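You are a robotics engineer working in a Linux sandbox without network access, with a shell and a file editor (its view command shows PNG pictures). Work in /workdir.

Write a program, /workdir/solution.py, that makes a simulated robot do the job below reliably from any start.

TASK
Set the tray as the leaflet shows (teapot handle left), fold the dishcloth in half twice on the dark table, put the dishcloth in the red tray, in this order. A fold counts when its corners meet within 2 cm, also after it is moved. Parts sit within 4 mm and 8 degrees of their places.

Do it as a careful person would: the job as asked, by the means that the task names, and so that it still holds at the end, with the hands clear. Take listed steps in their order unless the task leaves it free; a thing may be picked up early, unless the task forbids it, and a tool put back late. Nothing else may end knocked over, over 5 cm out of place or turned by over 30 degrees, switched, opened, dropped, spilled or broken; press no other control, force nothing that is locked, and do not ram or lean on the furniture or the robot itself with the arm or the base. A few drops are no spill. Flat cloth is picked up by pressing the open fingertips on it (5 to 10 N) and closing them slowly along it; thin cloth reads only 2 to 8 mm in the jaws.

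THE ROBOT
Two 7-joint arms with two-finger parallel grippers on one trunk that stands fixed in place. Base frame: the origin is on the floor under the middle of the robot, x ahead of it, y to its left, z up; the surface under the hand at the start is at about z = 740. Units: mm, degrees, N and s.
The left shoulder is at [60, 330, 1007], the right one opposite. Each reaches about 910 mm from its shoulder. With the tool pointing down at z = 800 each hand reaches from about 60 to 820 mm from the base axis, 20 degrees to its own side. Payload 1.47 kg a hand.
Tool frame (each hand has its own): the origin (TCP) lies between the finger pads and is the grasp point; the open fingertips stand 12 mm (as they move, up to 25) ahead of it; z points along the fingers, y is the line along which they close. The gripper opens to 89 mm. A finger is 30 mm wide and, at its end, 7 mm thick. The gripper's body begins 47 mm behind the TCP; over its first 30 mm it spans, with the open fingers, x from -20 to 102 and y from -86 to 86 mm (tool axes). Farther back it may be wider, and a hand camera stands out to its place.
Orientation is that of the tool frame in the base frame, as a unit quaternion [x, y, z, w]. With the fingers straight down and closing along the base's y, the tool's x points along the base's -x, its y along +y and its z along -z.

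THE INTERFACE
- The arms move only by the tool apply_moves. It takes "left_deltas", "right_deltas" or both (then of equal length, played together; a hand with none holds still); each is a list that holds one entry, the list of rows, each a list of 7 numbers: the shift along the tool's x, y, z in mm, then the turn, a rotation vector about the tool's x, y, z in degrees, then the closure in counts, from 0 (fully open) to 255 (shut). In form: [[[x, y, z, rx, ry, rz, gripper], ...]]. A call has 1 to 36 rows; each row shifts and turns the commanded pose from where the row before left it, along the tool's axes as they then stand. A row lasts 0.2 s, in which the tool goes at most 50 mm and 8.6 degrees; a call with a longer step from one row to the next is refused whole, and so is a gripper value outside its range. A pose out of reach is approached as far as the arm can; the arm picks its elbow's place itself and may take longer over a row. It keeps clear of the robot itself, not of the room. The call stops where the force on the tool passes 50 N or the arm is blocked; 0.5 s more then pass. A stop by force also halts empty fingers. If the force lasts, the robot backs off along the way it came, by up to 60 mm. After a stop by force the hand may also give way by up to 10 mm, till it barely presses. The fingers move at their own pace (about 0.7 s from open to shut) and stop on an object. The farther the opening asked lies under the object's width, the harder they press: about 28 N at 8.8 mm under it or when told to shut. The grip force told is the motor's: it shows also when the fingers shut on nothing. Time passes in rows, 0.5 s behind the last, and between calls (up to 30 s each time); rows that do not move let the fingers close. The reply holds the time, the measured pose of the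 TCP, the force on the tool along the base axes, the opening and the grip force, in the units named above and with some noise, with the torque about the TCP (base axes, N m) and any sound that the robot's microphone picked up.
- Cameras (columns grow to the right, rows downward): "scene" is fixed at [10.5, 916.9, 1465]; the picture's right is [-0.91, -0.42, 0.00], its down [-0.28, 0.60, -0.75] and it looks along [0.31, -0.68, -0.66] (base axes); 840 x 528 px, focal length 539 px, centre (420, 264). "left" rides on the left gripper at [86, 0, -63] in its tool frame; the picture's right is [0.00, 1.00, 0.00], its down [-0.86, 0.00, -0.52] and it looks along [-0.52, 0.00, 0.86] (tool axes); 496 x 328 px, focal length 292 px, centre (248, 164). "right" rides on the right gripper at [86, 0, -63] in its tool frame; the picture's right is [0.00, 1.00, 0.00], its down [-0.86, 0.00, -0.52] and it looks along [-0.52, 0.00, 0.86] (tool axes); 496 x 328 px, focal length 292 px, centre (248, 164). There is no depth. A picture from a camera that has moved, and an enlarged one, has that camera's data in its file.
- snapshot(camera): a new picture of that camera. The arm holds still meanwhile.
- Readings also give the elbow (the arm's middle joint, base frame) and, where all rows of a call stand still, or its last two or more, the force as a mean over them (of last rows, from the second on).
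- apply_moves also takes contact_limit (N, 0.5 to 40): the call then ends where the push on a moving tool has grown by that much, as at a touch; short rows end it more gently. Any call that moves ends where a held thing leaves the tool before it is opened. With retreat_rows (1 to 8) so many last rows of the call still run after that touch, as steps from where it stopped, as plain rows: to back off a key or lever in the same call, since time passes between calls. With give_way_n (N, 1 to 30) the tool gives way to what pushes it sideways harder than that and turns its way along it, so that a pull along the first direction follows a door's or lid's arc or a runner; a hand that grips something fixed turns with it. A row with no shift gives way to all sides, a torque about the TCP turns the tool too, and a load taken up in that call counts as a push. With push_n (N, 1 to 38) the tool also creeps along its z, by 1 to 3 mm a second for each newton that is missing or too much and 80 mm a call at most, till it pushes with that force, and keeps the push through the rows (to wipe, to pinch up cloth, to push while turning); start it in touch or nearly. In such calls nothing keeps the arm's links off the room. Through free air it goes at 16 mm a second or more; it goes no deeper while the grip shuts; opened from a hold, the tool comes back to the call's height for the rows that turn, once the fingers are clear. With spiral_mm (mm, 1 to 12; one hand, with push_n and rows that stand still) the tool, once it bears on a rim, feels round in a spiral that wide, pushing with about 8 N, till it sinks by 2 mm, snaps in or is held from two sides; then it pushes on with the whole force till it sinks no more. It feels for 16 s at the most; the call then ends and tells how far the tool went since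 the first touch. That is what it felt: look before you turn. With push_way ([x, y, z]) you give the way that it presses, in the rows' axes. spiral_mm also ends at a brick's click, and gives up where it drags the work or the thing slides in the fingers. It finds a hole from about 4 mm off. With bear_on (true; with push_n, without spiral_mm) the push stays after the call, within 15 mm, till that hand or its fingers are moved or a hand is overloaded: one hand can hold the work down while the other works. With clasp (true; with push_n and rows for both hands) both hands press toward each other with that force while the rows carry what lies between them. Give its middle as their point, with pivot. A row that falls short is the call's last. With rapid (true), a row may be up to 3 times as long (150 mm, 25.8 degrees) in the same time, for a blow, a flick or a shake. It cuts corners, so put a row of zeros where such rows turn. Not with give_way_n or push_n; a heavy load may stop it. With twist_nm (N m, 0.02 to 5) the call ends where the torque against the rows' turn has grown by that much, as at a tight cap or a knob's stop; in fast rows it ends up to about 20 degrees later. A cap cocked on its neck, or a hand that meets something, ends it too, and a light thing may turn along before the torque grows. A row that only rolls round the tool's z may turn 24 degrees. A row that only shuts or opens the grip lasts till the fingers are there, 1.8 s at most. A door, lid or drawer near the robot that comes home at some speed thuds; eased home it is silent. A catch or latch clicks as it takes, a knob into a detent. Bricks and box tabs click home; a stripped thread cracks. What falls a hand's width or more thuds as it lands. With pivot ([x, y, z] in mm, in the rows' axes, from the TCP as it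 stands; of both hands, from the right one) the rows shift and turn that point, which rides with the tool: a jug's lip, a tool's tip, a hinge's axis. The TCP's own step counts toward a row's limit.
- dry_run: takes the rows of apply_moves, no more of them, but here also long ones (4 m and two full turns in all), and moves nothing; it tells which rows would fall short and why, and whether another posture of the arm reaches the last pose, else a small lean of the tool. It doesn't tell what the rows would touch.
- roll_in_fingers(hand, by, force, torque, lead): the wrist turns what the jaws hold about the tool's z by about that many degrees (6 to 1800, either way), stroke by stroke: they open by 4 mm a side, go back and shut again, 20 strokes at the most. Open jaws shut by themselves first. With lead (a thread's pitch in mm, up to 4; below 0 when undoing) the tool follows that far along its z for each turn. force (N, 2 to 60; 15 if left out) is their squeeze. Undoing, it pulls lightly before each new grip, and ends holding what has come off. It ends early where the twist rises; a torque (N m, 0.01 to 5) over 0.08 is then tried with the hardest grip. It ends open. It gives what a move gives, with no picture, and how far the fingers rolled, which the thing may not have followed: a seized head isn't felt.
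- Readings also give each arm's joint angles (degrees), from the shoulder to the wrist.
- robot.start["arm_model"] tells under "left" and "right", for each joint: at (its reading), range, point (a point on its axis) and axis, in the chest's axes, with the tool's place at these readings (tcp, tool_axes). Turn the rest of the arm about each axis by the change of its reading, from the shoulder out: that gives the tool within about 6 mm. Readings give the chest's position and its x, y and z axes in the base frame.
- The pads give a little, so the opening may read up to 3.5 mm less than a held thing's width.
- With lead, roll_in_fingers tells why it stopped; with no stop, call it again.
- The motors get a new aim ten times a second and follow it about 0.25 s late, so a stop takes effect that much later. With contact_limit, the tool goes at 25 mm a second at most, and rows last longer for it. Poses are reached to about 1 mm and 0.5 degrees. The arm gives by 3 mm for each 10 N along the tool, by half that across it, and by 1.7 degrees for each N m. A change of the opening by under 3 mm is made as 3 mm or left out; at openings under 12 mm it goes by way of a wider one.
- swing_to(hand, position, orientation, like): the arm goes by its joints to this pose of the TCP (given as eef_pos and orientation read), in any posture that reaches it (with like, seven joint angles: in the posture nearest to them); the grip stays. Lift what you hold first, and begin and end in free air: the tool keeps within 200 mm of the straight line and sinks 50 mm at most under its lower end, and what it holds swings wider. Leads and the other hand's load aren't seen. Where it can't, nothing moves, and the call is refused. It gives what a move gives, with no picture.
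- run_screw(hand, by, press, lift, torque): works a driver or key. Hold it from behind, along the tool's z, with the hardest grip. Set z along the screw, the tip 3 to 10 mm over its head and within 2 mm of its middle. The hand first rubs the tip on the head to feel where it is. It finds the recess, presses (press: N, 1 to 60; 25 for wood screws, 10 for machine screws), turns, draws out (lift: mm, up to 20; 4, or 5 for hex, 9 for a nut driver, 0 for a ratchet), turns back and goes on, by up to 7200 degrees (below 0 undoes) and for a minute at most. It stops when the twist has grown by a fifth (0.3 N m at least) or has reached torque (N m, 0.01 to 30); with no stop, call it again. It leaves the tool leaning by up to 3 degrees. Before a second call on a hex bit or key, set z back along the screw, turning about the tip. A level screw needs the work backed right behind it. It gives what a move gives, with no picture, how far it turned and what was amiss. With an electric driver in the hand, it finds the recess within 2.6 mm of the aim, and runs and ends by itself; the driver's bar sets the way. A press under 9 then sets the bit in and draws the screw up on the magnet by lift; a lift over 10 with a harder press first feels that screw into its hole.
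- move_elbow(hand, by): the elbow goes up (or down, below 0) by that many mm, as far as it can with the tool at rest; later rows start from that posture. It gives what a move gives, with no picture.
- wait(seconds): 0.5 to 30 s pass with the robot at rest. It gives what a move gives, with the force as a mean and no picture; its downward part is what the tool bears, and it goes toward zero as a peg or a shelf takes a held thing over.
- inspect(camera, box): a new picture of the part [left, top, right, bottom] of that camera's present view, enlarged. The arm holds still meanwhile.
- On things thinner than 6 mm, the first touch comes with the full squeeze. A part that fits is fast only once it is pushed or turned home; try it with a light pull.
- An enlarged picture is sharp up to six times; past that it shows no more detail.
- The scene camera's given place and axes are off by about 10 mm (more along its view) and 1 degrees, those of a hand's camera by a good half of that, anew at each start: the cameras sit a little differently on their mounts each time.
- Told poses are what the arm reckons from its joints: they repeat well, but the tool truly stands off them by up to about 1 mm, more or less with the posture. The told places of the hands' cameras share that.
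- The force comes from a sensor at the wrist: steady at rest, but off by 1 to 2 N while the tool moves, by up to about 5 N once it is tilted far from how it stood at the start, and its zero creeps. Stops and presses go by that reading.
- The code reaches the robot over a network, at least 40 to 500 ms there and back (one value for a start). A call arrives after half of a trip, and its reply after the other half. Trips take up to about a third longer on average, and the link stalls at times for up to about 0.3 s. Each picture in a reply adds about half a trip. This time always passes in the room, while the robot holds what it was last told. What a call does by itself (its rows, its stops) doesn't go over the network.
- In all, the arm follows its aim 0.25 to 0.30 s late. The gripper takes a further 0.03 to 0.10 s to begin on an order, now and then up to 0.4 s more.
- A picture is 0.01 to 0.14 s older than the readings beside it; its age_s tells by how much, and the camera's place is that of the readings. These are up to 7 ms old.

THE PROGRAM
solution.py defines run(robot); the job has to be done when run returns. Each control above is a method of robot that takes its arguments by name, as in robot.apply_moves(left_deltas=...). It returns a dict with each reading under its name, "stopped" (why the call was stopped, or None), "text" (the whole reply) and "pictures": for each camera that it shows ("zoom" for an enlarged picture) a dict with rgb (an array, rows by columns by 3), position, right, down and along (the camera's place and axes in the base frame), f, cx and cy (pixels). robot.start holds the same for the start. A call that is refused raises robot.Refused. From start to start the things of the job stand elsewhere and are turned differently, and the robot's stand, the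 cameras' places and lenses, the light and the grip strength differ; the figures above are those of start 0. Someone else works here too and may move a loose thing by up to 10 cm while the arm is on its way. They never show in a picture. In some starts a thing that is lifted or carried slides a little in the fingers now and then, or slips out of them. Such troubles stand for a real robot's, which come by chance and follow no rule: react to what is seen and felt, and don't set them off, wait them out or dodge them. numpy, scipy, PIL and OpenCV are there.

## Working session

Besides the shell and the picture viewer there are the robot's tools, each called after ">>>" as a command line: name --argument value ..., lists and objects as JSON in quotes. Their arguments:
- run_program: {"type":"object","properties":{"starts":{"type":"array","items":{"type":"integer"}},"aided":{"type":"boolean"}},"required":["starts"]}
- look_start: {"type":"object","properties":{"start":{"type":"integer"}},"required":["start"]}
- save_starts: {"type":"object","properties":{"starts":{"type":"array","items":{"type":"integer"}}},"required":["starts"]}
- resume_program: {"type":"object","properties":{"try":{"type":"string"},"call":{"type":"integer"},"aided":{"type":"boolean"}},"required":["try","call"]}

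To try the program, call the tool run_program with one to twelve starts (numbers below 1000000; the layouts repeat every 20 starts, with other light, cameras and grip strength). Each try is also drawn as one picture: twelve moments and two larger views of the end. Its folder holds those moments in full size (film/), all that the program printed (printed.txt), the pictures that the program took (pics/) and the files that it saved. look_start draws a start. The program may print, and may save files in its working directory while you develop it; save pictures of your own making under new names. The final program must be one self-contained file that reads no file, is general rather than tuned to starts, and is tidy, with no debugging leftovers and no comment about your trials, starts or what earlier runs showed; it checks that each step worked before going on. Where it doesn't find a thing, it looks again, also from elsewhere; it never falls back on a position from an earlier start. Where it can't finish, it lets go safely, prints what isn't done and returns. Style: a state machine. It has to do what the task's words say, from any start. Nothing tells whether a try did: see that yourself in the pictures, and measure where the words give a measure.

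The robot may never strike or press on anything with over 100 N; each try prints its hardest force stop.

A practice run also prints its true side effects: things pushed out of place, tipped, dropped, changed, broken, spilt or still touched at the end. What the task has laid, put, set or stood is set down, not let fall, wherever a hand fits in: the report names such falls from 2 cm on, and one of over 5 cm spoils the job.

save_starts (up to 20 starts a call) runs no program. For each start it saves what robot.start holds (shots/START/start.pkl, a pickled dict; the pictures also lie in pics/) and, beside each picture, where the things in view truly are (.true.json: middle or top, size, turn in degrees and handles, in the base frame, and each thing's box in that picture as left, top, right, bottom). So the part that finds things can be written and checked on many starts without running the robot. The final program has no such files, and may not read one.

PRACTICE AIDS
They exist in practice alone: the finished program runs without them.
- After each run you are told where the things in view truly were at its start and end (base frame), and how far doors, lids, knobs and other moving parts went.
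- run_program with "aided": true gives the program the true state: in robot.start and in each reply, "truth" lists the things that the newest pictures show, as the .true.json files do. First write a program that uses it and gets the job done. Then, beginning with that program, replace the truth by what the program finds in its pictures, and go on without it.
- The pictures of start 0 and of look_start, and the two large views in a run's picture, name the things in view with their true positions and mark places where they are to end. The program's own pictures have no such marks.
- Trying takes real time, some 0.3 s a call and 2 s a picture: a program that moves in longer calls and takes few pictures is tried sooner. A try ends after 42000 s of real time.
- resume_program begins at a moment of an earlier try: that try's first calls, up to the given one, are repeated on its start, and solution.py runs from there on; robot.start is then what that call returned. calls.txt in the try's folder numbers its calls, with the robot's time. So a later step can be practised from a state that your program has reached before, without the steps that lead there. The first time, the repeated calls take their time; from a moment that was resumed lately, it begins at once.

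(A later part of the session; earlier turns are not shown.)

```bash
cd /workdir && cat src/d_cloth.py dev/fc.py dev/g1.py
```

```text
# ---------------------------------------------------------------- seeing the cloth

def blueness(plan):
    rgb = plan.blur(plan.rgb, 0.8) + 8
    return np.log(rgb[..., 2] / rgb[..., 0])


def blue_squares(plan):
    """The dark squares of the check pattern: the largest group of blue spots at the pattern's pitch."""
    blue = blueness(plan)
    spots = plan.blur(blue, 2.5) - plan.blur(blue, 7)
    inside = cv2.erode(plan.seen.astype(np.uint8), plan.disc(8), borderValue=0) > 0
    cells = plan.peaks(np.where(inside & (plan.blur(blue, 2.5) > 0.2), spots, 0), 0.12, 9)
    if len(cells) < 6:
        return np.zeros((0, 3))
    gaps = np.linalg.norm(cells[:, None] - cells, axis=2) * plan.scale
    linked = (abs(gaps - 30) < 6).astype(int)
    linked *= ((linked @ linked * (abs(gaps - 42) < 7)) >= 2).any(1)
    groups = connected_components(linked * linked.T, directed=False)[1]
    cells = cells[groups == np.bincount(groups).argmax()]
    i, j = cells.T
    steps = [(spots[i + a, j + b] - spots[i - a, j - b])
             / (4 * spots[i, j] - 2 * spots[i + a, j + b] - 2 * spots[i - a, j - b]) for a, b in ((1, 0), (0, 1))]
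    return plan.place(cells + np.clip(np.transpose(steps), -0.5, 0.5))


class Sheet:
    """The cloth's outline, with the rectangle round it: x and y are that rectangle's axes."""

    def __init__(self, edge, squares, whole):
        self.edge, self.squares, self.whole = edge, squares, whole
        centre, _, angle = cv2.minAreaRect(edge[:, :2].astype(np.float32))
        self.centre, self.turn = at(centre, edge[0, 2]), (angle + 45) % 90 - 45
        self.x, self.y = way(self.turn), way(self.turn + 90)
        self.size = np.array([np.ptp(edge @ self.x), np.ptp(edge @ self.y)])

    def ends(self, point, axis):
        """Where the line through the point along the axis leaves the cloth, behind and ahead."""
        along, aside = (self.edge - point) @ axis, (self.edge - point) @ np.cross(Z, axis)
        along = along[abs(aside) < abs(aside).min() + 10]
        middle = (along.min() + along.max()) / 2
        return point + axis * np.median(along[along <= middle]), point + axis * np.median(along[along >= middle])

    def middle(self, point, axis):
        return np.mean(self.ends(point, axis), axis=0)


def find_sheet(view, near, z=TABLE + 1.5):
    """The cloth as this view shows it, or None."""
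    plan = Plan(view, at(near, z), 330)
    squares = blue_squares(plan)
    if len(squares) < 6:
        return None
    checked = np.zeros(plan.seen.shape, np.uint8)
    cv2.fillConvexPoly(checked, cv2.convexHull(plan.cell(squares)[:, ::-1].astype(np.int32)), 1)
    blue, light = blueness(plan), plan.rgb.mean(2)
    white, bright = np.percentile(blue[checked > 0], 15), np.median(light[checked > 0])
    around = cv2.dilate(checked, plan.disc(70)) & plan.seen
    ground = np.median(blue[(around > 0) & (blue < white - 0.15)])
    mask = around & (blue > white - min((white - ground) / 2, 0.35)) & (light > 0.3 * bright)
    mask = cv2.morphologyEx(mask, cv2.MORPH_OPEN, plan.disc(3))
    labels = cv2.connectedComponents(mask, connectivity=4)[1]
    mask = (labels == np.bincount(labels[(checked & mask) > 0]).argmax()).astype(np.uint8)
    contour = max(cv2.findContours(mask, cv2.RETR_EXTERNAL, cv2.CHAIN_APPROX_NONE)[0], key=len)[:, 0, ::-1]
    hidden = cv2.dilate(1 - around, plan.disc(3))[tuple(contour.T)] > 0
    return Sheet(plan.place(contour), squares, hidden.mean() < 0.02)


def calibrate_on_cloth(arm, views, sheets):
    """Fits the camera's mount to the pattern's squares, seen in several views of the whole cloth."""
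    marks = sheets[0].squares - sheets[0].centre
    sightings = []
    for view, sheet in zip(views, sheets):
        gaps = np.linalg.norm((sheet.squares - sheet.centre)[:, None] - marks, axis=2)
        good = gaps.min(1) < 11
        sightings.append((view, gaps.argmin(1)[good], view.project(sheet.squares[good]), sheet.centre[2]))
    calibrate(arm, sightings)


# ---------------------------------------------------------------- handling the cloth

class Hold(NamedTuple):
    """Where and how a hand holds the cloth; p is the spot under the fingertips."""
    p: np.ndarray
    yaw: float
    pitch: float = 0.0

    def pose(self, height, width=0.0, shift=0.0, roll=0.0):
        """The pose with the lowest edge of the fingertips this high over the table."""
        point = at(self.p + shift, TABLE + height + 15 * abs(np.sin(np.radians(self.pitch))))
        return tips_at(point, width, self.yaw, self.pitch, roll)


def pinch(rig, holds, opening, thickness, unload_at=None):
    """Gathers the cloth into a ridge under each hand, shuts on it and lifts it a little.

    Squeezing the ridge while the fingers bear on the table draws in the top layer alone; so with several
    layers they bear only till the opening is unload_at.
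    """
    def each(steps):
        return {arm: steps(arm, hold) for arm, hold in holds.items()}

    stop = (rig.move(each(lambda a, h: [Step(h.pose(85, opening), opening), h.pose(40, opening)]), hold=2)
            or rig.move(each(lambda a, h: [h.pose(thickness + 3, opening)]), pace=8, hold=1))
    if stop:
        raise Trouble(f'the fingers did not get down to the cloth ({stop})')
    rig.move(each(lambda a, h: [Step(rows=3)]), push_n=7, bear_on=True)
    last = unload_at or 14
    widths = np.linspace(opening, last, int((opening - last) / 6) + 2)[1:]
    rig.move(each(lambda a, h: [Step(a.pose.shifted(a.pose.axes[:, 2] * (fingertip(opening) - fingertip(w))), w)
                                for w in widths] + [Step(width=unload_at or 0)]),
             hold=0 if unload_at else 2, push_n=7, bear_on=True)
    if unload_at:
        rig.move(each(lambda a, h: [Step(a.pose.shifted(Z * 5), rows=2)]))
        rig.move(each(lambda a, h: [Step(width=0)]), hold=1)
    rig.move(each(lambda a, h: [h.pose(35)]), pace=15, hold=1)


def lay(rig, holds, toward, length, height, lean=None):
    """Lifts the cloth till it hangs, and draws it out on the table so that the hands end at the holds."""
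    run = 1.15 * length + 25
    lean = lean or {}

    def roll(arm, hold):
        return -lean.get(arm, 0) * float(way(hold.yaw + 90) @ toward)

    return (rig.move({arm: [arm.pose.raised_to(hold.pose(length + 15).p[2]), hold.pose(length + 15, 0, -toward * run)]
                      for arm, hold in holds.items()}, pace=25, hold=4)
            or rig.move({arm: [hold.pose(length - 15, 0, -toward * (run - 40)), hold.pose(height, roll=roll(arm, hold))]
                         for arm, hold in holds.items()}, pace=18, hold=1))


def let_go(rig, arms, toward, push=25):
    """Opens the fingers a little and tips the ridge over as they leave."""
    rig.move({arm: [Step(width=25), Step(rows=2), arm.pose.shifted(toward * push + Z * 12),
                    arm.pose.shifted(toward * (push + 5) + Z * 80)] for arm in arms}, pace=15)
def tz(a): return float(a.pose.p[2]+a.pose.axes[2,2]*fingertip(a.width)-15*abs(a.pose.axes[2,0])-740)
def corners(rig):
    rig.reply=rig.robot.wait(seconds=.5)
    t=[t for t in rig.reply['truth'] if t['name']=='dishcloth'] or [t for t in rig.truth if t['name']=='dishcloth']
    return np.array(t[0]['own_corners'])[[1,0,2,3]],t[0]
def state(rig,tag):
    c,t=corners(rig); log(tag,'e1',(c[:2]-c[2:]).astype(int)[:,:2].tolist(),'e2',(c[[0,2]]-c[[1,3]]).astype(int)[:,:2].tolist(),'max',int(np.linalg.norm(c[:,None]-c,axis=2).max()),'h',int(t['top_z']-740)); return c
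def gather(rig,holds,opening,thickness,F=7,anchor=0*Y,up=85,last=14,shut=True):
    def each(steps): return {arm: steps(arm, hold) for arm, hold in holds.items()}
    stop = (rig.move(each(lambda a, h: [Step(h.pose(up, opening), opening), h.pose(min(up,40), opening)]), hold=2)
            or rig.move(each(lambda a, h: [h.pose(thickness + 3, opening)]), pace=8, hold=1))
    rig.move(each(lambda a, h: [Step(rows=4)]), push_n=F, bear_on=True)
    z1=[round(tz(a),1) for a in holds]
    widths = list(np.linspace(opening, last, int((opening - last) / 6) + 2)[1:])+([0] if shut else [])
    rig.move(each(lambda a, h: [Step(a.pose.shifted(a.pose.axes[:, 2] * (fingertip(opening) - fingertip(max(w,4)))+anchor*(opening-max(w,4))/2), w) for w in widths]), hold=2 if shut else 1, push_n=F, bear_on=True)
    log(' z',z1,[round(tz(a),1) for a in holds],'w',[a.width for a in holds])
def spread(rig,holds,opening,F,anchor,extra=6):
    rig.move({a:[Step(rows=5)] for a in holds},push_n=F,bear_on=True); z=[round(tz(a),1) for a in holds]
    w0={a:a.width for a in holds}
    rig.move({a:[Step(a.pose.shifted(a.pose.axes[:,2]*(fingertip(w0[a])-fingertip(w))-anchor*(w-w0[a])/2),w) for w in np.linspace(14,opening+extra,int(opening/6))] for a in holds},hold=2,push_n=F,bear_on=True)
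    log(' spread z',z,[round(tz(a),1) for a in holds])
def fold1(rig,tray,hulls,dR=0,dL=0,pre=None):
    L,R=rig.left,rig.right; red=tray.centre+[-85,-625,0]
    L.go_to_rest()
    near=at([450,tray.centre[1]-350],740)
    s=find_sheet(look_at(R,near,500,120,hulls),near); near=s.centre
    views=[look_at(R,near+d,dist,yaw,hulls) for yaw,dist,d in ((270,440,0*X),(180,480,X*20),(90,440,X*60))]
    sheets=[find_sheet(v,near) for v in views]
    log('cal',[(len(s.squares),bool(s.whole),s.size.round().tolist()) for s in sheets],calibrate_on_cloth(R,views,sheets),R.mount)
    sheets=[find_sheet(v,near) for v in views]; s=sheets[-1]
    if pre:
        for m,dx in pre:
            e=s.ends(s.ends(s.centre-s.y*100,s.x)[0]+s.x*dx,s.y)[0]
            for pitch in (0,-10,-20,-30):
                st=Stroke(R,e+s.y*m,-s.y,s.turn+180,-.8,pitch,.3)
                if R.reaches(st.pose(0,m)): break
            travel(R,st.pose(80,m+5),hulls,width=m+5); strokes(rig,[st],m+5,14,10,thick=2,shut=True); R.move(Step(rows=3))
            R.move(Step(R.pose.shifted(Z*3),20,2),R.pose.shifted(Z*45),pace=12)
        zoom(rig,R,'pre')
        s=find_sheet(look_at(R,near+X*60,440,90,hulls),near)
    a,b=s.ends(s.centre,s.y); P={R:s.middle(a+s.y*22,s.x)+s.x*dR,L:s.middle(b-s.y*22,s.x)+s.x*dL}
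    yaw=heading(P[L]-P[R]); holds={h:Hold(P[h],yaw) for h in P}; half=apart(P[L],P[R])/2
    for h in (R,L): travel(h,holds[h].pose(110,46),hulls,width=46)
    pinch(rig,holds,46,1)
    xf=min(red[0]-85,335); yc=max(tray.centre[1]-225-125,-175)
    lay(rig,{R:Hold(np.array([xf,yc-half,0]),90),L:Hold(np.array([xf,yc+half,0]),90)},-X,s.size[0]/2-27,10)
    let_go(rig,[R,L],-X); c=state(rig,'fold1'); log(' z',c[[0,2],2]-740)
    travel(L,Pose(np.array([xf+30,yc+300,960]),30),hulls)
    near=at([xf+70,yc],740); s=find_sheet(look_at(R,near,340,180,hulls),near,743); log(' sheet',s.size,s.turn,bool(s.whole))
    return s,xf,yc,red
ZS=[]
def zoom(rig,arm,label,box=(158,125,338,245)):
    r=rig.robot.inspect(camera=arm.name,box=list(box)); im=np.asarray(r['pictures']['zoom']['rgb'],np.uint8)[:,:,::-1].copy()
    im=cv2.resize(im,(330,220),interpolation=cv2.INTER_AREA); cv2.putText(im,label,(3,20),0,.7,(0,255,255),2); ZS.append(im); cv2.imwrite('z.png',np.hstack(ZS))
def drag(rig,holds,by,F,thick=6):
    rig.move({a:[Step(h.pose(45),0,3)] for a,h in holds.items()},hold=2); rig.move({a:[h.pose(thick+3)] for a,h in holds.items()},pace=10,hold=1)
    rig.move({a:[Step(rows=6)] for a in holds},push_n=F,bear_on=True); z=[round(tz(a),1) for a in holds]
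    rig.move({a:[a.pose.shifted(by)] for a in holds},pace=4,hold=2,push_n=F,bear_on=True); log(' drag z',z,[round(tz(a),1) for a in holds])
    rig.move({a:[a.pose.shifted(Z*45)] for a in holds},pace=15)

def gather2(rig,holds,w0,F,mid=24,cam=None,thick=4,rise=0):
    rig.move({a:[Step(h.pose(85,w0),w0,3),h.pose(30,w0)] for a,h in holds.items()},hold=2)
    rig.move({a:[h.pose(thick+4,w0)] for a,h in holds.items()},pace=8,hold=1)
    rig.move({a:[Step(rows=5)] for a in holds},push_n=F,bear_on=True); z=[round(tz(a),1) for a in holds]
    ws=np.linspace(w0,14,int(abs(w0-14)/6)+2)[1:].tolist()+[0]
    for k,part in enumerate([[w for w in ws if w>=mid],[w for w in ws if w<mid]]):
        w0=max(a.asked for a in holds)
        if k and rise:
            rig.move({a:[Step(a.pose.shifted(Z*rise),rows=2)] for a in holds}); rig.move({a:[Step(width=0)] for a in holds},hold=1); break
        rig.move({a:[Step(a.pose.shifted(a.pose.axes[:,2]*(fingertip(w0)-fingertip(max(w,4)))),w) for w in part] for a in holds},hold=2,push_n=F,bear_on=True)
        if cam and not k: zoom(rig,cam,f'w{part[-1]:.0f}')
    log(' z',z,[round(tz(a),1) for a in holds],'w',[a.width for a in holds])
class Stroke:
    """One finger stays with its inner face at p, the other stands toward `out`, higher by dh."""
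    def __init__(s,arm,p,out,yaw,dh,pitch=0,share=.5): s.arm,s.p,s.out,s.yaw,s.dh,s.pitch,s.share=arm,p,out,yaw,dh,pitch,share
    def roll(s,w): return float(np.degrees(s.dh/(w+7))*np.sign(way(s.yaw+90)@s.out))
    def pose(s,h,w): return Hold(s.p+s.out*w/2,s.yaw,s.pitch).pose(h,w,0,s.roll(w))
    def zero(s): s.t0=np.array(s.arm.reading('ft_torque')); s.f0=np.array(s.arm.reading('force'))
    def load(s):
        a=s.arm; f=np.array(a.reading('force'))-s.f0; t=(np.array(a.reading('ft_torque'))-s.t0)*1000-np.cross(a.pose.axes[:,2]*fingertip(a.width),f)
        return float(.5+t@np.cross(s.out,Z)/max(f[2],1)/(a.width+7))
def strokes(rig,S,w0,w1,F,thick=4,up=60,shut=False,tol=.13,zm=None,step=5,low=20):
    rig.move({s.arm:[Step(s.pose(up,w0),w0,3),s.pose(25,w0)] for s in S},hold=2)
    rig.move({s.arm:[s.pose(thick+4,w0)] for s in S},pace=8,hold=3)
    for s in S: s.zero()
    rig.move({s.arm:[Step(rows=7)] for s in S},push_n=F,bear_on=True); hist=[]
    for k in range(5):
        loads=[s.load() for s in S]; hist.append([(round(float(s.dh),1),round(l,2)) for s,l in zip(S,loads)][-1])
        if all(s.share is None or abs(l-s.share)<tol for s,l in zip(S,loads)) or k==4: break
        path={}
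        for s,l in zip(S,loads):
            r=s.roll(w0)
            if s.share is not None and abs(l-s.share)>=tol: s.dh+=np.clip((l-s.share)*2,-.8,.8)
            path[s.arm]=[replace(s.arm.pose,roll=s.arm.pose.roll+s.roll(w0)-r)]
        rig.move(path,hold=5,push_n=F,bear_on=True)
    z=[round(tz(s.arm),1) for s in S]
    ws=np.linspace(w0,w1,int(abs(w0-w1)/step)+2)[1:].tolist()+([0] if shut else [])
    for k,part in enumerate([ws] if zm is None else [[w for w in ws if w>=zm],[w for w in ws if w<zm]]):
        if not part: break
        w0=S[0].arm.asked
        def q(s,w):
            a=s.arm.pose; w=max(w,4)
            return replace(a,roll=a.roll+s.roll(max(w,low))-s.roll(max(w0,low))).shifted(a.axes[:,2]*(fingertip(w0)-fingertip(w))-s.out*(w0-w)/2)
        rig.move({s.arm:[Step(q(s,w),w) for w in part] for s in S},hold=2,push_n=F,bear_on=True)
        if zm is not None and not k: zoom(rig,S[-1].arm,f'w{part[-1]:.0f}')
    log(' bal',hist,'z',z,'w',[s.arm.width for s in S])
def rep(rig,tag):
    c,t=corners(rig); d=np.linalg.norm(c[:,None]-c,axis=2); d2=np.linalg.norm((c[:,None]-c)[...,:2],axis=2)
    log(tag,(c[[0,2,3]]-c[1]).round().astype(int).tolist(),'max',int(d.max()),int(d2.max()),'h',int(t['top_z']-740)); return c
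def fold1c(rig,tray,hulls,dR=0,dL=0):
    L,R=rig.left,rig.right; red=tray.centre+[-85,-625,0]
    L.go_to_rest()
    near=at([450,tray.centre[1]-350],740)
    s=find_sheet(look_at(R,near,500,120,hulls),near); near=s.centre
    views=[look_at(R,near+d,dist,yaw,hulls) for yaw,dist,d in ((270,440,0*X),(180,480,X*20),(90,440,X*60))]
    sheets=[find_sheet(v,near) for v in views]; calibrate_on_cloth(R,views,sheets)
    sheets=[find_sheet(v,near) for v in views]; s=sheets[-1]
    a,b=s.ends(s.centre,s.y); P={R:s.middle(a+s.y*22,s.x)+s.x*dR,L:s.middle(b-s.y*22,s.x)+s.x*dL}
    yaw=heading(P[L]-P[R]); holds={h:Hold(P[h],yaw) for h in P}; half=apart(P[L],P[R])/2
    for h in (R,L): travel(h,holds[h].pose(110,46),hulls,width=46)
    pinch(rig,holds,46,1)
    xf=min(red[0]-85,335); yc=max(tray.centre[1]-225-125,-175)
    lay(rig,{R:Hold(np.array([xf+140,yc-half,0]),90),L:Hold(np.array([xf+140,yc+half,0]),90)},X,s.size[0]/2-27,10)
    let_go(rig,[R,L],X); c=state(rig,'fold1')
    travel(L,Pose(np.array([xf+30,yc+300,960]),30),hulls)
    near=at([xf+70,yc],740); s=find_sheet(look_at(R,near,340,180,hulls),near,743); log(' sheet',s.size,s.turn,bool(s.whole))
    return s,xf,yc,red
def cloth_job(rig,tray,hulls,par,yoff=0):
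    L,R=rig.left,rig.right
    d,m,hs,over,dL,W3=par; log('PAR',par); W2=m+5
    s,xf,yc,red=fold1c(rig,tray,hulls,-1,dL)
    p,q=[s.ends(s.centre+s.y*k,s.x)[1] for k in (-100,100)]; s.turn=heading(q-p)-90; s.x,s.y=way(s.turn),way(s.turn+90); u=s.y
    log(' len',[round(apart(*s.ends(s.centre+s.y*k,s.x))) for k in (-115,115)])
    a,b=s.ends(s.centre-u*105,s.x); E={R:s.ends(b-s.x*25,s.y),L:s.ends(a+s.x*d,s.y)}
    yaws={R:(s.turn+180,-14),L:(s.turn,0)}
    S=[Stroke(h,E[h][0]+u*m,-u,yaws[h][0],-1.6,yaws[h][1],.3) for h in E]
    travel(R,S[0].pose(110,W2),hulls,width=W2)
    travel(L,S[1].pose(110,W2).shifted(Y*150),hulls,width=W2)
    A={h:Hold(E[h][0]+u*m,*yaws[h]) for h in E}; B={h:Hold(E[h][1]-u*(m-2-over),*yaws[h]) for h in E}
    strokes(rig,S,W2,14,10,up=85,shut=True)
    rig.move({h:[A[h].pose(20)] for h in E},pace=8,hold=1); zoom(rig,L,'lifted'); log(' w',L.width,R.width)
    rig.move({h:[A[h].pose(25,0,u*15),A[h].pose(48,0,u*45),B[h].pose(48,0,-u*35),B[h].pose(25,0,-u*8),B[h].pose(hs+2)] for h in E},pace=12,hold=2); zoom(rig,L,'down')
    rig.move({h:[Step(B[h].pose(hs+2,w,u*(w-4)/2),w) for w in (14,24,35,46)] for h in E},pace=12,hold=2); zoom(rig,L,'open')
    rig.move({h:[B[h].pose(hs,46,u*21),B[h].pose(hs,46,u*(21+m-8))] for h in E},pace=6,hold=2)
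    rig.move({h:[Step(rows=8)] for h in E},push_n=10,bear_on=True)
    rig.move({h:[h.pose.shifted(Z*60)] for h in E},pace=12,hold=1); c=rep(rig,'press'); zoom(rig,L,'end',(128,40,368,200))
    L.move(L.pose.shifted(Y*200+Z*100)); L.go_to_rest()
    near=at([xf+65,yc+70],740); s=find_sheet(look_at(R,near,330,180,hulls),near,746); log(' sheet',s.size,s.turn,bool(s.whole)); zoom(rig,R,'stack',(100,10,400,210))
    a,b=s.ends(s.centre,s.y); st=Stroke(R,a+s.y*(W3-12),-s.y,s.turn+180,-3,0,.3)
    travel(R,st.pose(110,W3),hulls,width=W3); R.move(st.pose(45,W3))
    g=Hold(b-s.y*24-s.x*25,s.turn+270,-20); travel(L,g.pose(100,60,Y*60),hulls,width=60); L.move(g.pose(50,60),g.pose(10,60),pace=15,hold=1); L.move(Step(rows=4),push_n=6,bear_on=True); rep(rig,'pinned')
    strokes(rig,[st],W3,20,8,thick=8,up=45,shut=True); rep(rig,'pinched'); L.move(L.pose.shifted(Z*20),L.pose.shifted(Z*110+Y*40),Step(Pose(L.pose.p+Z*170+Y*200,L.pose.yaw,0))); R.move(R.pose.shifted(Z*25),pace=10,hold=1); w=R.width
    T=lambda y,z:Hold(red+Y*y,180).pose(z)
    R.move(T(170,55),T(95,60),T(35,50),T(-30,35),T(-55,20),pace=15,hold=1); log(' w',w,R.width); rep(rig,'down')
    R.move(Step(width=30),Step(rows=2),R.pose.shifted(Z*70),pace=15); rep(rig,'TRAY')
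    s=find_sheet(look_at(R,at(red-X*15,745),330,180,hulls),red,752); log(' sheet',s and (s.size.round().tolist(),round(s.turn),(s.centre-red)[:2].round().tolist(),bool(s.whole))); zoom(rig,R,'tray',(80,0,416,224))
```

```bash
cd /workdir && cat src/b_things.py src/e_tea.py
```

```text
# ---------------------------------------------------------------- the tea things

RED, GREEN, BLUE = np.eye(3)


class Rim(NamedTuple):
    """A level circle that the cameras measure."""
    height: float       # above the foot
    edges: tuple        # radius of each edge, and +1 or -1 as it gets lighter or darker outward
    tone: np.ndarray    # the colour in which the edges show
    face: float         # a radius at which the thing's own colour shows


@dataclass(frozen=True, eq=False)
class Kind:
    """The shape of a round part. Heights count from its foot."""
    name: str
    colour: str
    width: float        # across the place where it is gripped
    grip: float         # height of the fingertips in that grip
    rim: Rim
    hull: tuple         # upright cylinders (x, y, radius, top) that enclose it

    @property
    def top(self):
        return max(c[3] for c in self.hull)


TEAPOT = Kind('teapot', 'red', 68.6, 56.5, Rim(64, ((27.4, 1),), RED, 31), (
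    (0, 0, 46, 44), (0, 0, 40, 52), (0, 0, 34.3, 64),
    (55, 0, 10, 51), (70, 0, 11, 57), (85, 0, 13, 64), (0, -50, 9, 50), (0, -63, 8, 61)))
STRAINER = Kind('strainer', 'white', 59, 30, Rim(36, ((23.9, 1), (29.5, -1)), BLUE, 27), ((0, 0, 29.5, 36),))
TEAPOT_LID = Kind('teapot lid', 'red', 18, 17, Rim(9.5, ((29.5, -1),), RED, 22), ((0, 0, 29.5, 12), (0, 0, 9, 32)))
CADDY = Kind('caddy', 'green', 50.5, 48, Rim(70, ((20.0, 1),), BLUE, 10), ((0, 0, 25.5, 70),))
CADDY_LID = Kind('caddy lid', 'green', 52, 5, Rim(20, ((25.5, -1),), GREEN - RED / 2, 15), ((0, 0, 26, 20),))
CUP = Kind('cup', 'white', 48.5, 32, Rim(50, ((21.3, 1), (24.5, -1)), BLUE, 23), ((0, 0, 24.5, 50),))
TEA_SET = {TEAPOT: 1, STRAINER: 1, TEAPOT_LID: 1, CADDY: 1, CADDY_LID: 1, CUP: 4}

TRAY_HALF = np.array([87.0, 135.0])
TRAY_FLOOR, RING_TOP = TABLE + 8, TABLE + 12.4
RINGS = np.array([(34, 20, 34.2), (40, -88.2, 28.7),                    # x, y and radius on the tray
                  (-52.3, 96, 23.7), (-52.3, 32, 23.7), (-52.3, -32, 23.7), (-52.3, -96, 23.7)])


@dataclass(eq=False)
class Part:
    """A part where it stands; turn is the heading of the teapot's handle."""
    kind: Kind
    foot: np.ndarray
    turn: float = 0.0
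    placed: bool = False

    def hull(self):
        hull = np.array(self.kind.hull, float)
        centres = turned(hull[:, :3] * [1, 1, 0], self.turn) + self.foot
        return np.c_[centres[:, :2], hull[:, 2], hull[:, 3] + self.foot[2]]

    def underside(self):
        """Points that bound the part from below while it is carried."""
        return np.array([at(c, self.foot[2]) + c[2] * way(a) for c in self.hull() for a in range(0, 360, 45)])


@dataclass
class Tray:
    centre: np.ndarray
    turn: float = 0.0

    def ring(self, index):
        return self.centre + turned(at(RINGS[index], RING_TOP - TABLE), self.turn)

    def hull(self):
        spots = [(x, y, 0) for x in np.linspace(-79, 79, 10) for y in np.linspace(-127, 127, 15)]
        return np.array([(x, y, 10, TABLE + 16) for x, y, _ in turned(spots, self.turn) + self.centre])


def clearance(points, hulls):
    """The least gap between the points and the upright cylinders."""
    beside = np.linalg.norm(points[:, None, :2] - hulls[:, :2], axis=2) - hulls[:, 2]
    return float(np.maximum(beside, points[:, None, 2] - hulls[:, 3]).min())


def opening_for(kind):
    return min(kind.width + 16, 84)


def hand_gap(pose, width, hulls):
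    """The room round a hand at this pose; the fingers may come nearer to things than the rest."""
    points = pose.to_base(hand_points(width))
    fingers = 2 * len(finger_points(width))
    return min(clearance(points[:fingers], hulls), clearance(points[fingers:], hulls) / 2,
               (points[fingers:, 2].min() - TABLE) / 2)


def grasp_pose(part, yaw, pitch):
    return tips_at(part.foot + Z * part.kind.grip, part.kind.width, yaw, pitch)


class Grasp(NamedTuple):
    """The hand's yaws for taking a part and for setting it down, and its pitch."""
    take: float
    put: float
    pitch: float


def plan_grasp(arm, part, goal, hulls):
    """The grasp with the most room round the hand, where the part stands and where it is to stand."""
    def merit(thing, yaw, pitch, width):
        pose = grasp_pose(thing, yaw, pitch)
        if not (arm.reaches(pose) and arm.reaches(pose.shifted(Z * 90))):
            return -1e3
        return min(hand_gap(pose, width, hulls), 14) - abs(arm.polar(pose)[2] - 180) / 100

    if part.kind is TEAPOT:
        offsets = [side + skew for side in (90, 270) for skew in range(-30, 31, 15)]
        takes, puts = np.add(offsets, part.turn), np.add(offsets, goal.turn)
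    else:
        takes = puts = np.arange(0, 360, 10.0)
    best = None
    for pitch in (0, 10, -10, 20, -20, 30):
        take = np.array([merit(part, yaw, pitch, opening_for(part.kind)) for yaw in takes])
        put = np.array([merit(goal, yaw, pitch, part.kind.width + 8) for yaw in puts])
        score = np.minimum.outer(take, put) + np.add.outer(take, put) / 4 - abs(pitch) / 3
        if part.kind is TEAPOT:
            score = np.where(np.eye(len(takes)), score, -1e4)
        i, j = np.unravel_index(score.argmax(), score.shape)
        if best is None or score[i, j] > best[0]:
            best = score[i, j], min(take[i], put[j]), takes[i], puts[j], pitch
        if best[0] > 18 - (abs(pitch) + 10) / 3:
            break
    if best[1] < -3:
        raise Trouble(f'there is no room or reach to move the {part.kind.name}')
    return Grasp(*best[2:])


def travel(arm, goal, hulls, load=None, width=None):
    """Goes up, across and down to the goal, as low as the things on the way allow."""
    start = arm.pose
    points = hand_points(max(arm.width, width or 0))
    if load is not None:
        points = np.vstack([points, (load.underside() - start.p) @ start.axes])
    for height in np.arange(min(start.p[2], goal.p[2]), TABLE + 340, 15).tolist() + [TABLE + 340]:
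        ends = [q.raised_to(max(height, q.p[2])) for q in (start, goal)]
        if all(clearance(q.to_base(points), hulls) > 18 for q in arm.route(*ends, 18)[:-1]):
            break
    stop = arm.move(ends[0], *[Step(q, width) for q in arm.route(*ends)], goal, pace=40, hold=1)
    if stop:
        raise Trouble(f'the way was not free ({stop})')


def look_at(arm, target, distance, yaw, hulls):
    """A picture of the target from above, or None where the arm has no such pose."""
    pose = arm.vantage(target, distance, yaw)
    if pose is None or clearance(pose.to_base(hand_points(OPEN)), hulls) < 20:
        return None
    travel(arm, pose, hulls)
    return arm.look()


# ---------------------------------------------------------------- setting the tray

class Place(NamedTuple):
    """A place in the leaflet. Heights count from the tray's floor."""
    kind: Kind
    ring: int
    seat: float         # height of the part's foot when it sits there
    brim: float         # height of what it has to pass into or over
    play: float = 2.5   # how far above its seat the hand may feel a touch when it has gone in
    push: float = 0.0   # N with which it is pushed home


LEAFLET = (Place(TEAPOT, 0, 0, 5), Place(STRAINER, 0, 30, 64, play=12), Place(TEAPOT_LID, 0, 59, 66, play=4),
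           Place(CADDY, 1, 0, 5), Place(CADDY_LID, 1, 56, 70, play=11, push=15),
           *(Place(CUP, k, 0, 5) for k in (5, 4, 3, 2)))
HANDLE_LEFT = 90.0
SQUEEZE = 11.0      # how far under a part's width the jaws are driven


class Table:
    """What is known to stand on the table."""

    def __init__(self):
        self.tray, self.leaflet, self.parts = None, None, []

    @property
    def loose(self):
        return [part for part in self.parts if not part.placed]

    def hulls(self, *but):
        hulls = [[[0, 0, 0, 0]], self.tray and self.tray.hull(), self.leaflet]
        return np.vstack([h for h in hulls if h is not None] + [part.hull() for part in self.parts if part not in but])

    def on_ring(self, index):
        """The parts that are set on this ring, from the bottom up."""
        return sorted((part for part in self.parts if part.placed and apart(part.foot, self.tray.ring(index)) < 15),
                      key=lambda part: part.foot[2])

    def sight_loose(self, view, kinds, near, half):
        """The parts of these kinds that the view shows standing on the bare table."""
        taken = self.hulls(*self.loose)
        return [s for kind in kinds for s in find_parts(view, kind, at(near, TABLE), half)
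                if clearance(s.part.foot[None], taken) > 12]

    def move_tray(self, tray):
        for part in self.parts:
            if part.placed:
                part.foot = tray.centre + turned(part.foot - self.tray.centre, tray.turn - self.tray.turn)
                part.turn += tray.turn - self.tray.turn
        self.tray = tray

    def take_stock(self, sightings, wanted):
        """Takes for the loose parts those on which two views agree. Returns the kinds that are still missing."""
        def votes(one):
            return sum(s.score - 0.45 for s in sightings
                       if s.part.kind is one.part.kind and apart(s.part.foot, one.part.foot) < 5)

        missing, found = list(wanted), []
        for sighting in sorted(sightings, key=lambda s: (-votes(s), -s.score)):
            part = sighting.part
            if votes(sighting) > 0.6 and part.kind in missing and all(apart(part.foot, p.foot) > 40 for p in found):
                missing.remove(part.kind)
                found.append(part)
        self.parts = [part for part in self.parts if part.placed] + found
        return missing

    def update(self, view):
        """Follows the loose parts in a close view. Returns those that it shows."""
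        shown = []
        for part in self.loose:
            sighting = sight_part(view, part.kind, part.foot, 5)
            if not sighting and fit_rim(view, part.kind.rim, part.foot).seen > 0.8:
                others = [p for p in self.loose if p is not part]
                sighting = next((s for s in self.sight_loose(view, [part.kind], part.foot, 120)
                                 if s.score > 0.6 and all(apart(s.part.foot, p.foot) > 45 for p in others)), None)
            if sighting:
                part.foot = sighting.part.foot
                part.turn = sighting.part.turn if sighting.score > 0.55 else part.turn
                shown.append(part)
        return shown


class TraySetting:
    """The states in which the left hand sets the tray. Each returns the next."""

    SURVEY = (((-140, -90), 400, 180), ((-140, 150), 400, 180), ((-20, 270), 420, 180), ((120, 170), 450, 180),
              ((-110, -40), 380, 270), ((-100, 220), 380, 90), ((80, 260), 400, 90), ((-200, 60), 330, 270),
              ((60, -100), 450, 180), ((-60, 380), 420, 180))
    PROBES = [0 * X] + [r * way(a) for r, angles in ((2.4, (0, 180, 90, 270)), (4.8, range(0, 360, 45)), (7.2, (0, 180)))
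                        for a in angles]

    def __init__(self, rig, table, then):
        self.arm, self.table, self.then = rig.left, table, then
        self.todo = list(LEAFLET)
        self.part = self.goal = self.grasp = self.held = None

    @property
    def place(self):
        return self.todo[0]

    def look_at(self, target, distance, yaw):
        return look_at(self.arm, target, distance, yaw, self.table.hulls())

    def find_tray(self):
        for spot in ((520, 230), (520, 60), (520, 400), (650, 230)):
            view = self.look_at(at(spot, TABLE), 540, 180)
            tray = view and find_tray(view, at(spot, TABLE))
            if tray:
                self.table.move_tray(tray)
                return self.find_leaflet
        raise Trouble('the bamboo tray was not found')

    def find_leaflet(self):
        table = self.table
        for shift in ((100, -20), (120, 130), (120, -170), (220, 0)):
            view = self.look_at(table.tray.centre + at(shift, 0), 540, 180)
            leaflet = view and find_leaflet(view, table.tray)
            if leaflet is not None:
                table.leaflet = leaflet
                return self.measure_tray
        raise Trouble('the leaflet was not found')

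    def measure_tray(self):
        """Measures the rings from three sides, which also shows how the camera sits on the hand."""
        table, sightings = self.table, []
        for shift, distance, yaw in (((0, 20), 300, 270), ((0, 0), 250, 180), ((0, -20), 300, 90)):
            view = self.look_at(table.tray.centre + at(shift, 0), distance, yaw)
            rings = view and see_rings(view, fit_tray(view, table.tray), 2.5)
            if rings:
                sightings.append((view, np.array(list(rings)), view.project(list(rings.values())), RING_TOP))
        if not self.arm.calibrated and len(sightings) == 3:
            calibrate(self.arm, sightings)
        if not (self.arm.calibrated and sightings):
            raise Trouble("the tray's rings were not seen well")
        rings = [ring for view, ids, pixels, z in sightings for ring in zip(ids, view.onto(pixels, z))]
        table.move_tray(tray_through(rings, table.tray))
        for part in table.on_ring(self.place.ring)[-1:]:
            fits = [fit_rim(view, part.kind.rim, part.foot, 5) for view, *_ in sightings]
            part.foot = np.mean([fit.foot for fit in fits if fit.good] or [part.foot], axis=0)
        return self.survey

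    def survey(self):
        """Looks round the tray till all parts that are not yet on it are found."""
        table, wanted, sightings = self.table, [place.kind for place in self.todo], []
        missing = wanted
        for shift, distance, yaw in self.SURVEY:
            view = self.look_at(table.tray.centre + at(shift, 0), distance, yaw)
            if view:
                sightings += table.sight_loose(view, set(wanted), table.tray.centre + at(shift, 0), 380)
                missing = table.take_stock(sightings, wanted)
            if not missing:
                return self.choose
        raise Trouble(f'the {missing[0].name} was not found')

    def choose(self):
        """Takes up the leaflet's next step."""
        if not self.todo:
            return self.then
        if abs(self.arm.reading('joint angles')[2]) > 35:
            self.arm.move(self.arm.pose.raised_to(max(self.arm.pose.p[2], TABLE + 230)))
            self.arm.go_to_rest()
        ring = self.table.tray.ring(self.place.ring)
        self.part = min((p for p in self.table.loose if p.kind is self.place.kind), key=lambda p: apart(p.foot, ring))
        return self.approach

    def seat(self):
        """The part as it is to sit."""
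        below = self.table.on_ring(self.place.ring)
        centre = self.table.tray.ring(self.place.ring)
        if below:
            centre = 0.25 * centre + 0.75 * below[-1].foot
        return Part(self.place.kind, at(centre, TRAY_FLOOR + self.place.seat), HANDLE_LEFT + self.table.tray.turn)

    def approach(self):
        """Goes over the part and sees whether it and its neighbours still stand where they stood."""
        table, part, kind = self.table, self.part, self.part.kind
        before = np.array([p.foot for p in table.loose])
        self.grasp = plan_grasp(self.arm, part, self.seat(), table.hulls(part, *table.on_ring(self.place.ring)))
        hover = grasp_pose(part, self.grasp.take, self.grasp.pitch).shifted(Z * (kind.top - kind.grip + 70))
        travel(self.arm, hover, table.hulls(), width=opening_for(kind))
        if part not in table.update(self.arm.look()):
            raise Trouble(f'the {kind.name} is not where it was')
        return self.approach if abs(before - [p.foot for p in table.loose]).max() > 8 else self.grip

    def grip(self):
        arm, part, kind = self.arm, self.part, self.part.kind
        pose = grasp_pose(part, self.grasp.take, self.grasp.pitch)
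        above = pose.shifted(Z * (kind.top - kind.grip + 15))
        arm.move(above, hold=1)
        arm.settle(above)
        fit = fit_rim(arm.look(), kind.rim, part.foot)
        if fit.support < 0.4 or apart(fit.foot, part.foot) > 4:
            raise Trouble(f'the {kind.name} is not where it was')
        arm.move(pose, pace=5, contact_limit=6)
        if arm.pose.p[2] > pose.p[2] + 4:
            raise Trouble(f'the fingers met something above the {kind.name}')
        arm.move(Step(width=kind.width - SQUEEZE, rows=2), hold=2)
        if abs(arm.width - kind.width + 1) > 3.5:
            raise Trouble(f'the fingers did not shut squarely on the {kind.name}')
        self.held = Held(arm, part)
        return self.carry

    def carry(self):
        arm, table, held = self.arm, self.table, self.held
        arm.move(arm.pose.shifted(Z * 20), pace=10, hold=1)
        held.check()
        goal = self.seat()
        over = replace(goal, foot=at(goal.foot, TRAY_FLOOR + self.place.brim + 28))
        travel(arm, held.pose_for(over, self.grasp.put), table.hulls(self.part), load=held.now())
        view = arm.look()
        held.follow(view)
        rings = see_rings(view, table.tray, 4)
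        if any(apart(centre, table.tray.ring(k)) > 2.5 for k, centre in rings.items()):
            table.move_tray(tray_through(list(rings.items()), table.tray))
        return self.set_down

    def set_down(self):
        """Lowers the part till it touches; where it lands on the brim, it is lifted and tried a little aside."""
        arm, held, place, goal = self.arm, self.held, self.place, self.seat()
        for shift in self.PROBES:
            pose = held.pose_for(goal, self.grasp.put).shifted(turned(shift, self.grasp.put))
            above = pose.shifted(Z * (place.brim - place.seat + 5))
            arm.move(arm.pose.raised_to(max(arm.pose.p[2], above.p[2])), above, hold=1)
            arm.settle(above)
            arm.move(pose.shifted(-Z * 6), pace=2.5, contact_limit=5)
            held.check()
            if arm.pose.p[2] < pose.p[2] + place.play:
                break
        else:
            raise Trouble(f'the {place.kind.name} did not go into its place')
        if place.push:
            arm.move(Step(rows=10), push_n=place.push)
        self.part.foot, self.part.turn = goal.foot, goal.turn
        arm.move(Step(width=place.kind.width + 8), hold=2)
        self.held = None
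        arm.move(arm.pose.shifted(Z * (place.kind.top - place.kind.grip + 65)), pace=20, hold=1)
        return self.check

    def check(self):
        """Sees whether the part sits in its place; if not, it is taken again."""
        part, goal, view = self.part, self.seat(), self.arm.look()
        fit = fit_rim(view, part.kind.rim, part.foot, 6)
        if fit.support < 0.4:
            raise Trouble(f'the {part.kind.name} is not where it was set')
        part.foot = fit.foot
        if part.kind is TEAPOT:
            part.turn = handle_heading(view, part.foot)[0]
        if apart(part.foot, goal.foot) > (4 if self.place.seat else 3.2) or abs(wrap(part.turn - goal.turn)) > 5.5:
            raise Trouble(f'the {part.kind.name} does not sit in its place', self.approach)
        part.placed = True
        self.todo.pop(0)
        self.table.update(view)
        return self.choose

    def let_go(self):
        """Sets a part that is still held back where it was taken, and lifts the open hand clear."""
        arm, held, self.held = self.arm, self.held, None
        if held and held.holds:
            with suppress(Trouble):
                travel(arm, held.pose.shifted(Z * 25), self.table.hulls(held.part), load=held.now())
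            arm.move(arm.pose.shifted(Z * (TABLE - held.now().foot[2] - 10)), pace=5, contact_limit=5)
        if self.part:
            arm.move(Step(width=min(max(arm.width, self.part.kind.width) + 8, OPEN)), hold=2)
        arm.move(arm.pose.raised_to(max(arm.pose.p[2], TABLE + 170)), Step(width=OPEN), pace=20)

    def recover(self):
        self.let_go()
        return self.find_tray


class Held:
    """A part in the hand: its foot and its axis in the tool's frame."""

    def __init__(self, arm, part):
        self.arm, self.part, self.pose = arm, part, arm.pose
        self.foot = (part.foot - arm.pose.p) @ arm.pose.axes * [1, 0, 1]
        self.axis = Z @ arm.pose.axes
        self.first = self.measure(arm.look())

    def measure(self, view):
        pose = view.pose
        fit = fit_rim(view, self.part.kind.rim, pose.to_base(self.foot), 5, loose=True)
        if fit.seen > 0.4 and fit.support > 0.84:
            return (fit.foot - pose.p) @ pose.axes, fit.axis @ pose.axes
        return None

    @property
    def holds(self):
        return self.arm.width > self.part.kind.width - SQUEEZE + 2.5

    def check(self):
        if not self.holds:
            raise Trouble(f'the {self.part.kind.name} slipped out of the fingers')

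    def follow(self, view):
        """Takes account of a slide in the fingers."""
        self.check()
        last, self.last = self.first, self.measure(view)
        if last and self.last:
            slide, tilt = self.last[0] - last[0], self.last[1] - last[1]
            slide[2] = max(slide[2], 0)
            if np.linalg.norm(slide) > 2.5 or np.linalg.norm(tilt) > 0.09:
                self.foot, self.axis, self.first = self.foot + slide, self.axis + tilt, self.last

    def now(self):
        pose = self.arm.pose
        return replace(self.part, foot=pose.to_base(self.foot), turn=self.part.turn + pose.yaw - self.pose.yaw)

    def pose_for(self, goal, yaw):
        """The pose of the hand with which the part stands upright as the goal."""
        if self.part.kind is TEAPOT:
            yaw = self.pose.yaw + goal.turn - self.part.turn
        pose = Pose(goal.foot, yaw, float(np.degrees(np.arctan2(self.axis[0], -self.axis[2]))))
        return pose.shifted(-pose.axes @ self.foot)
```

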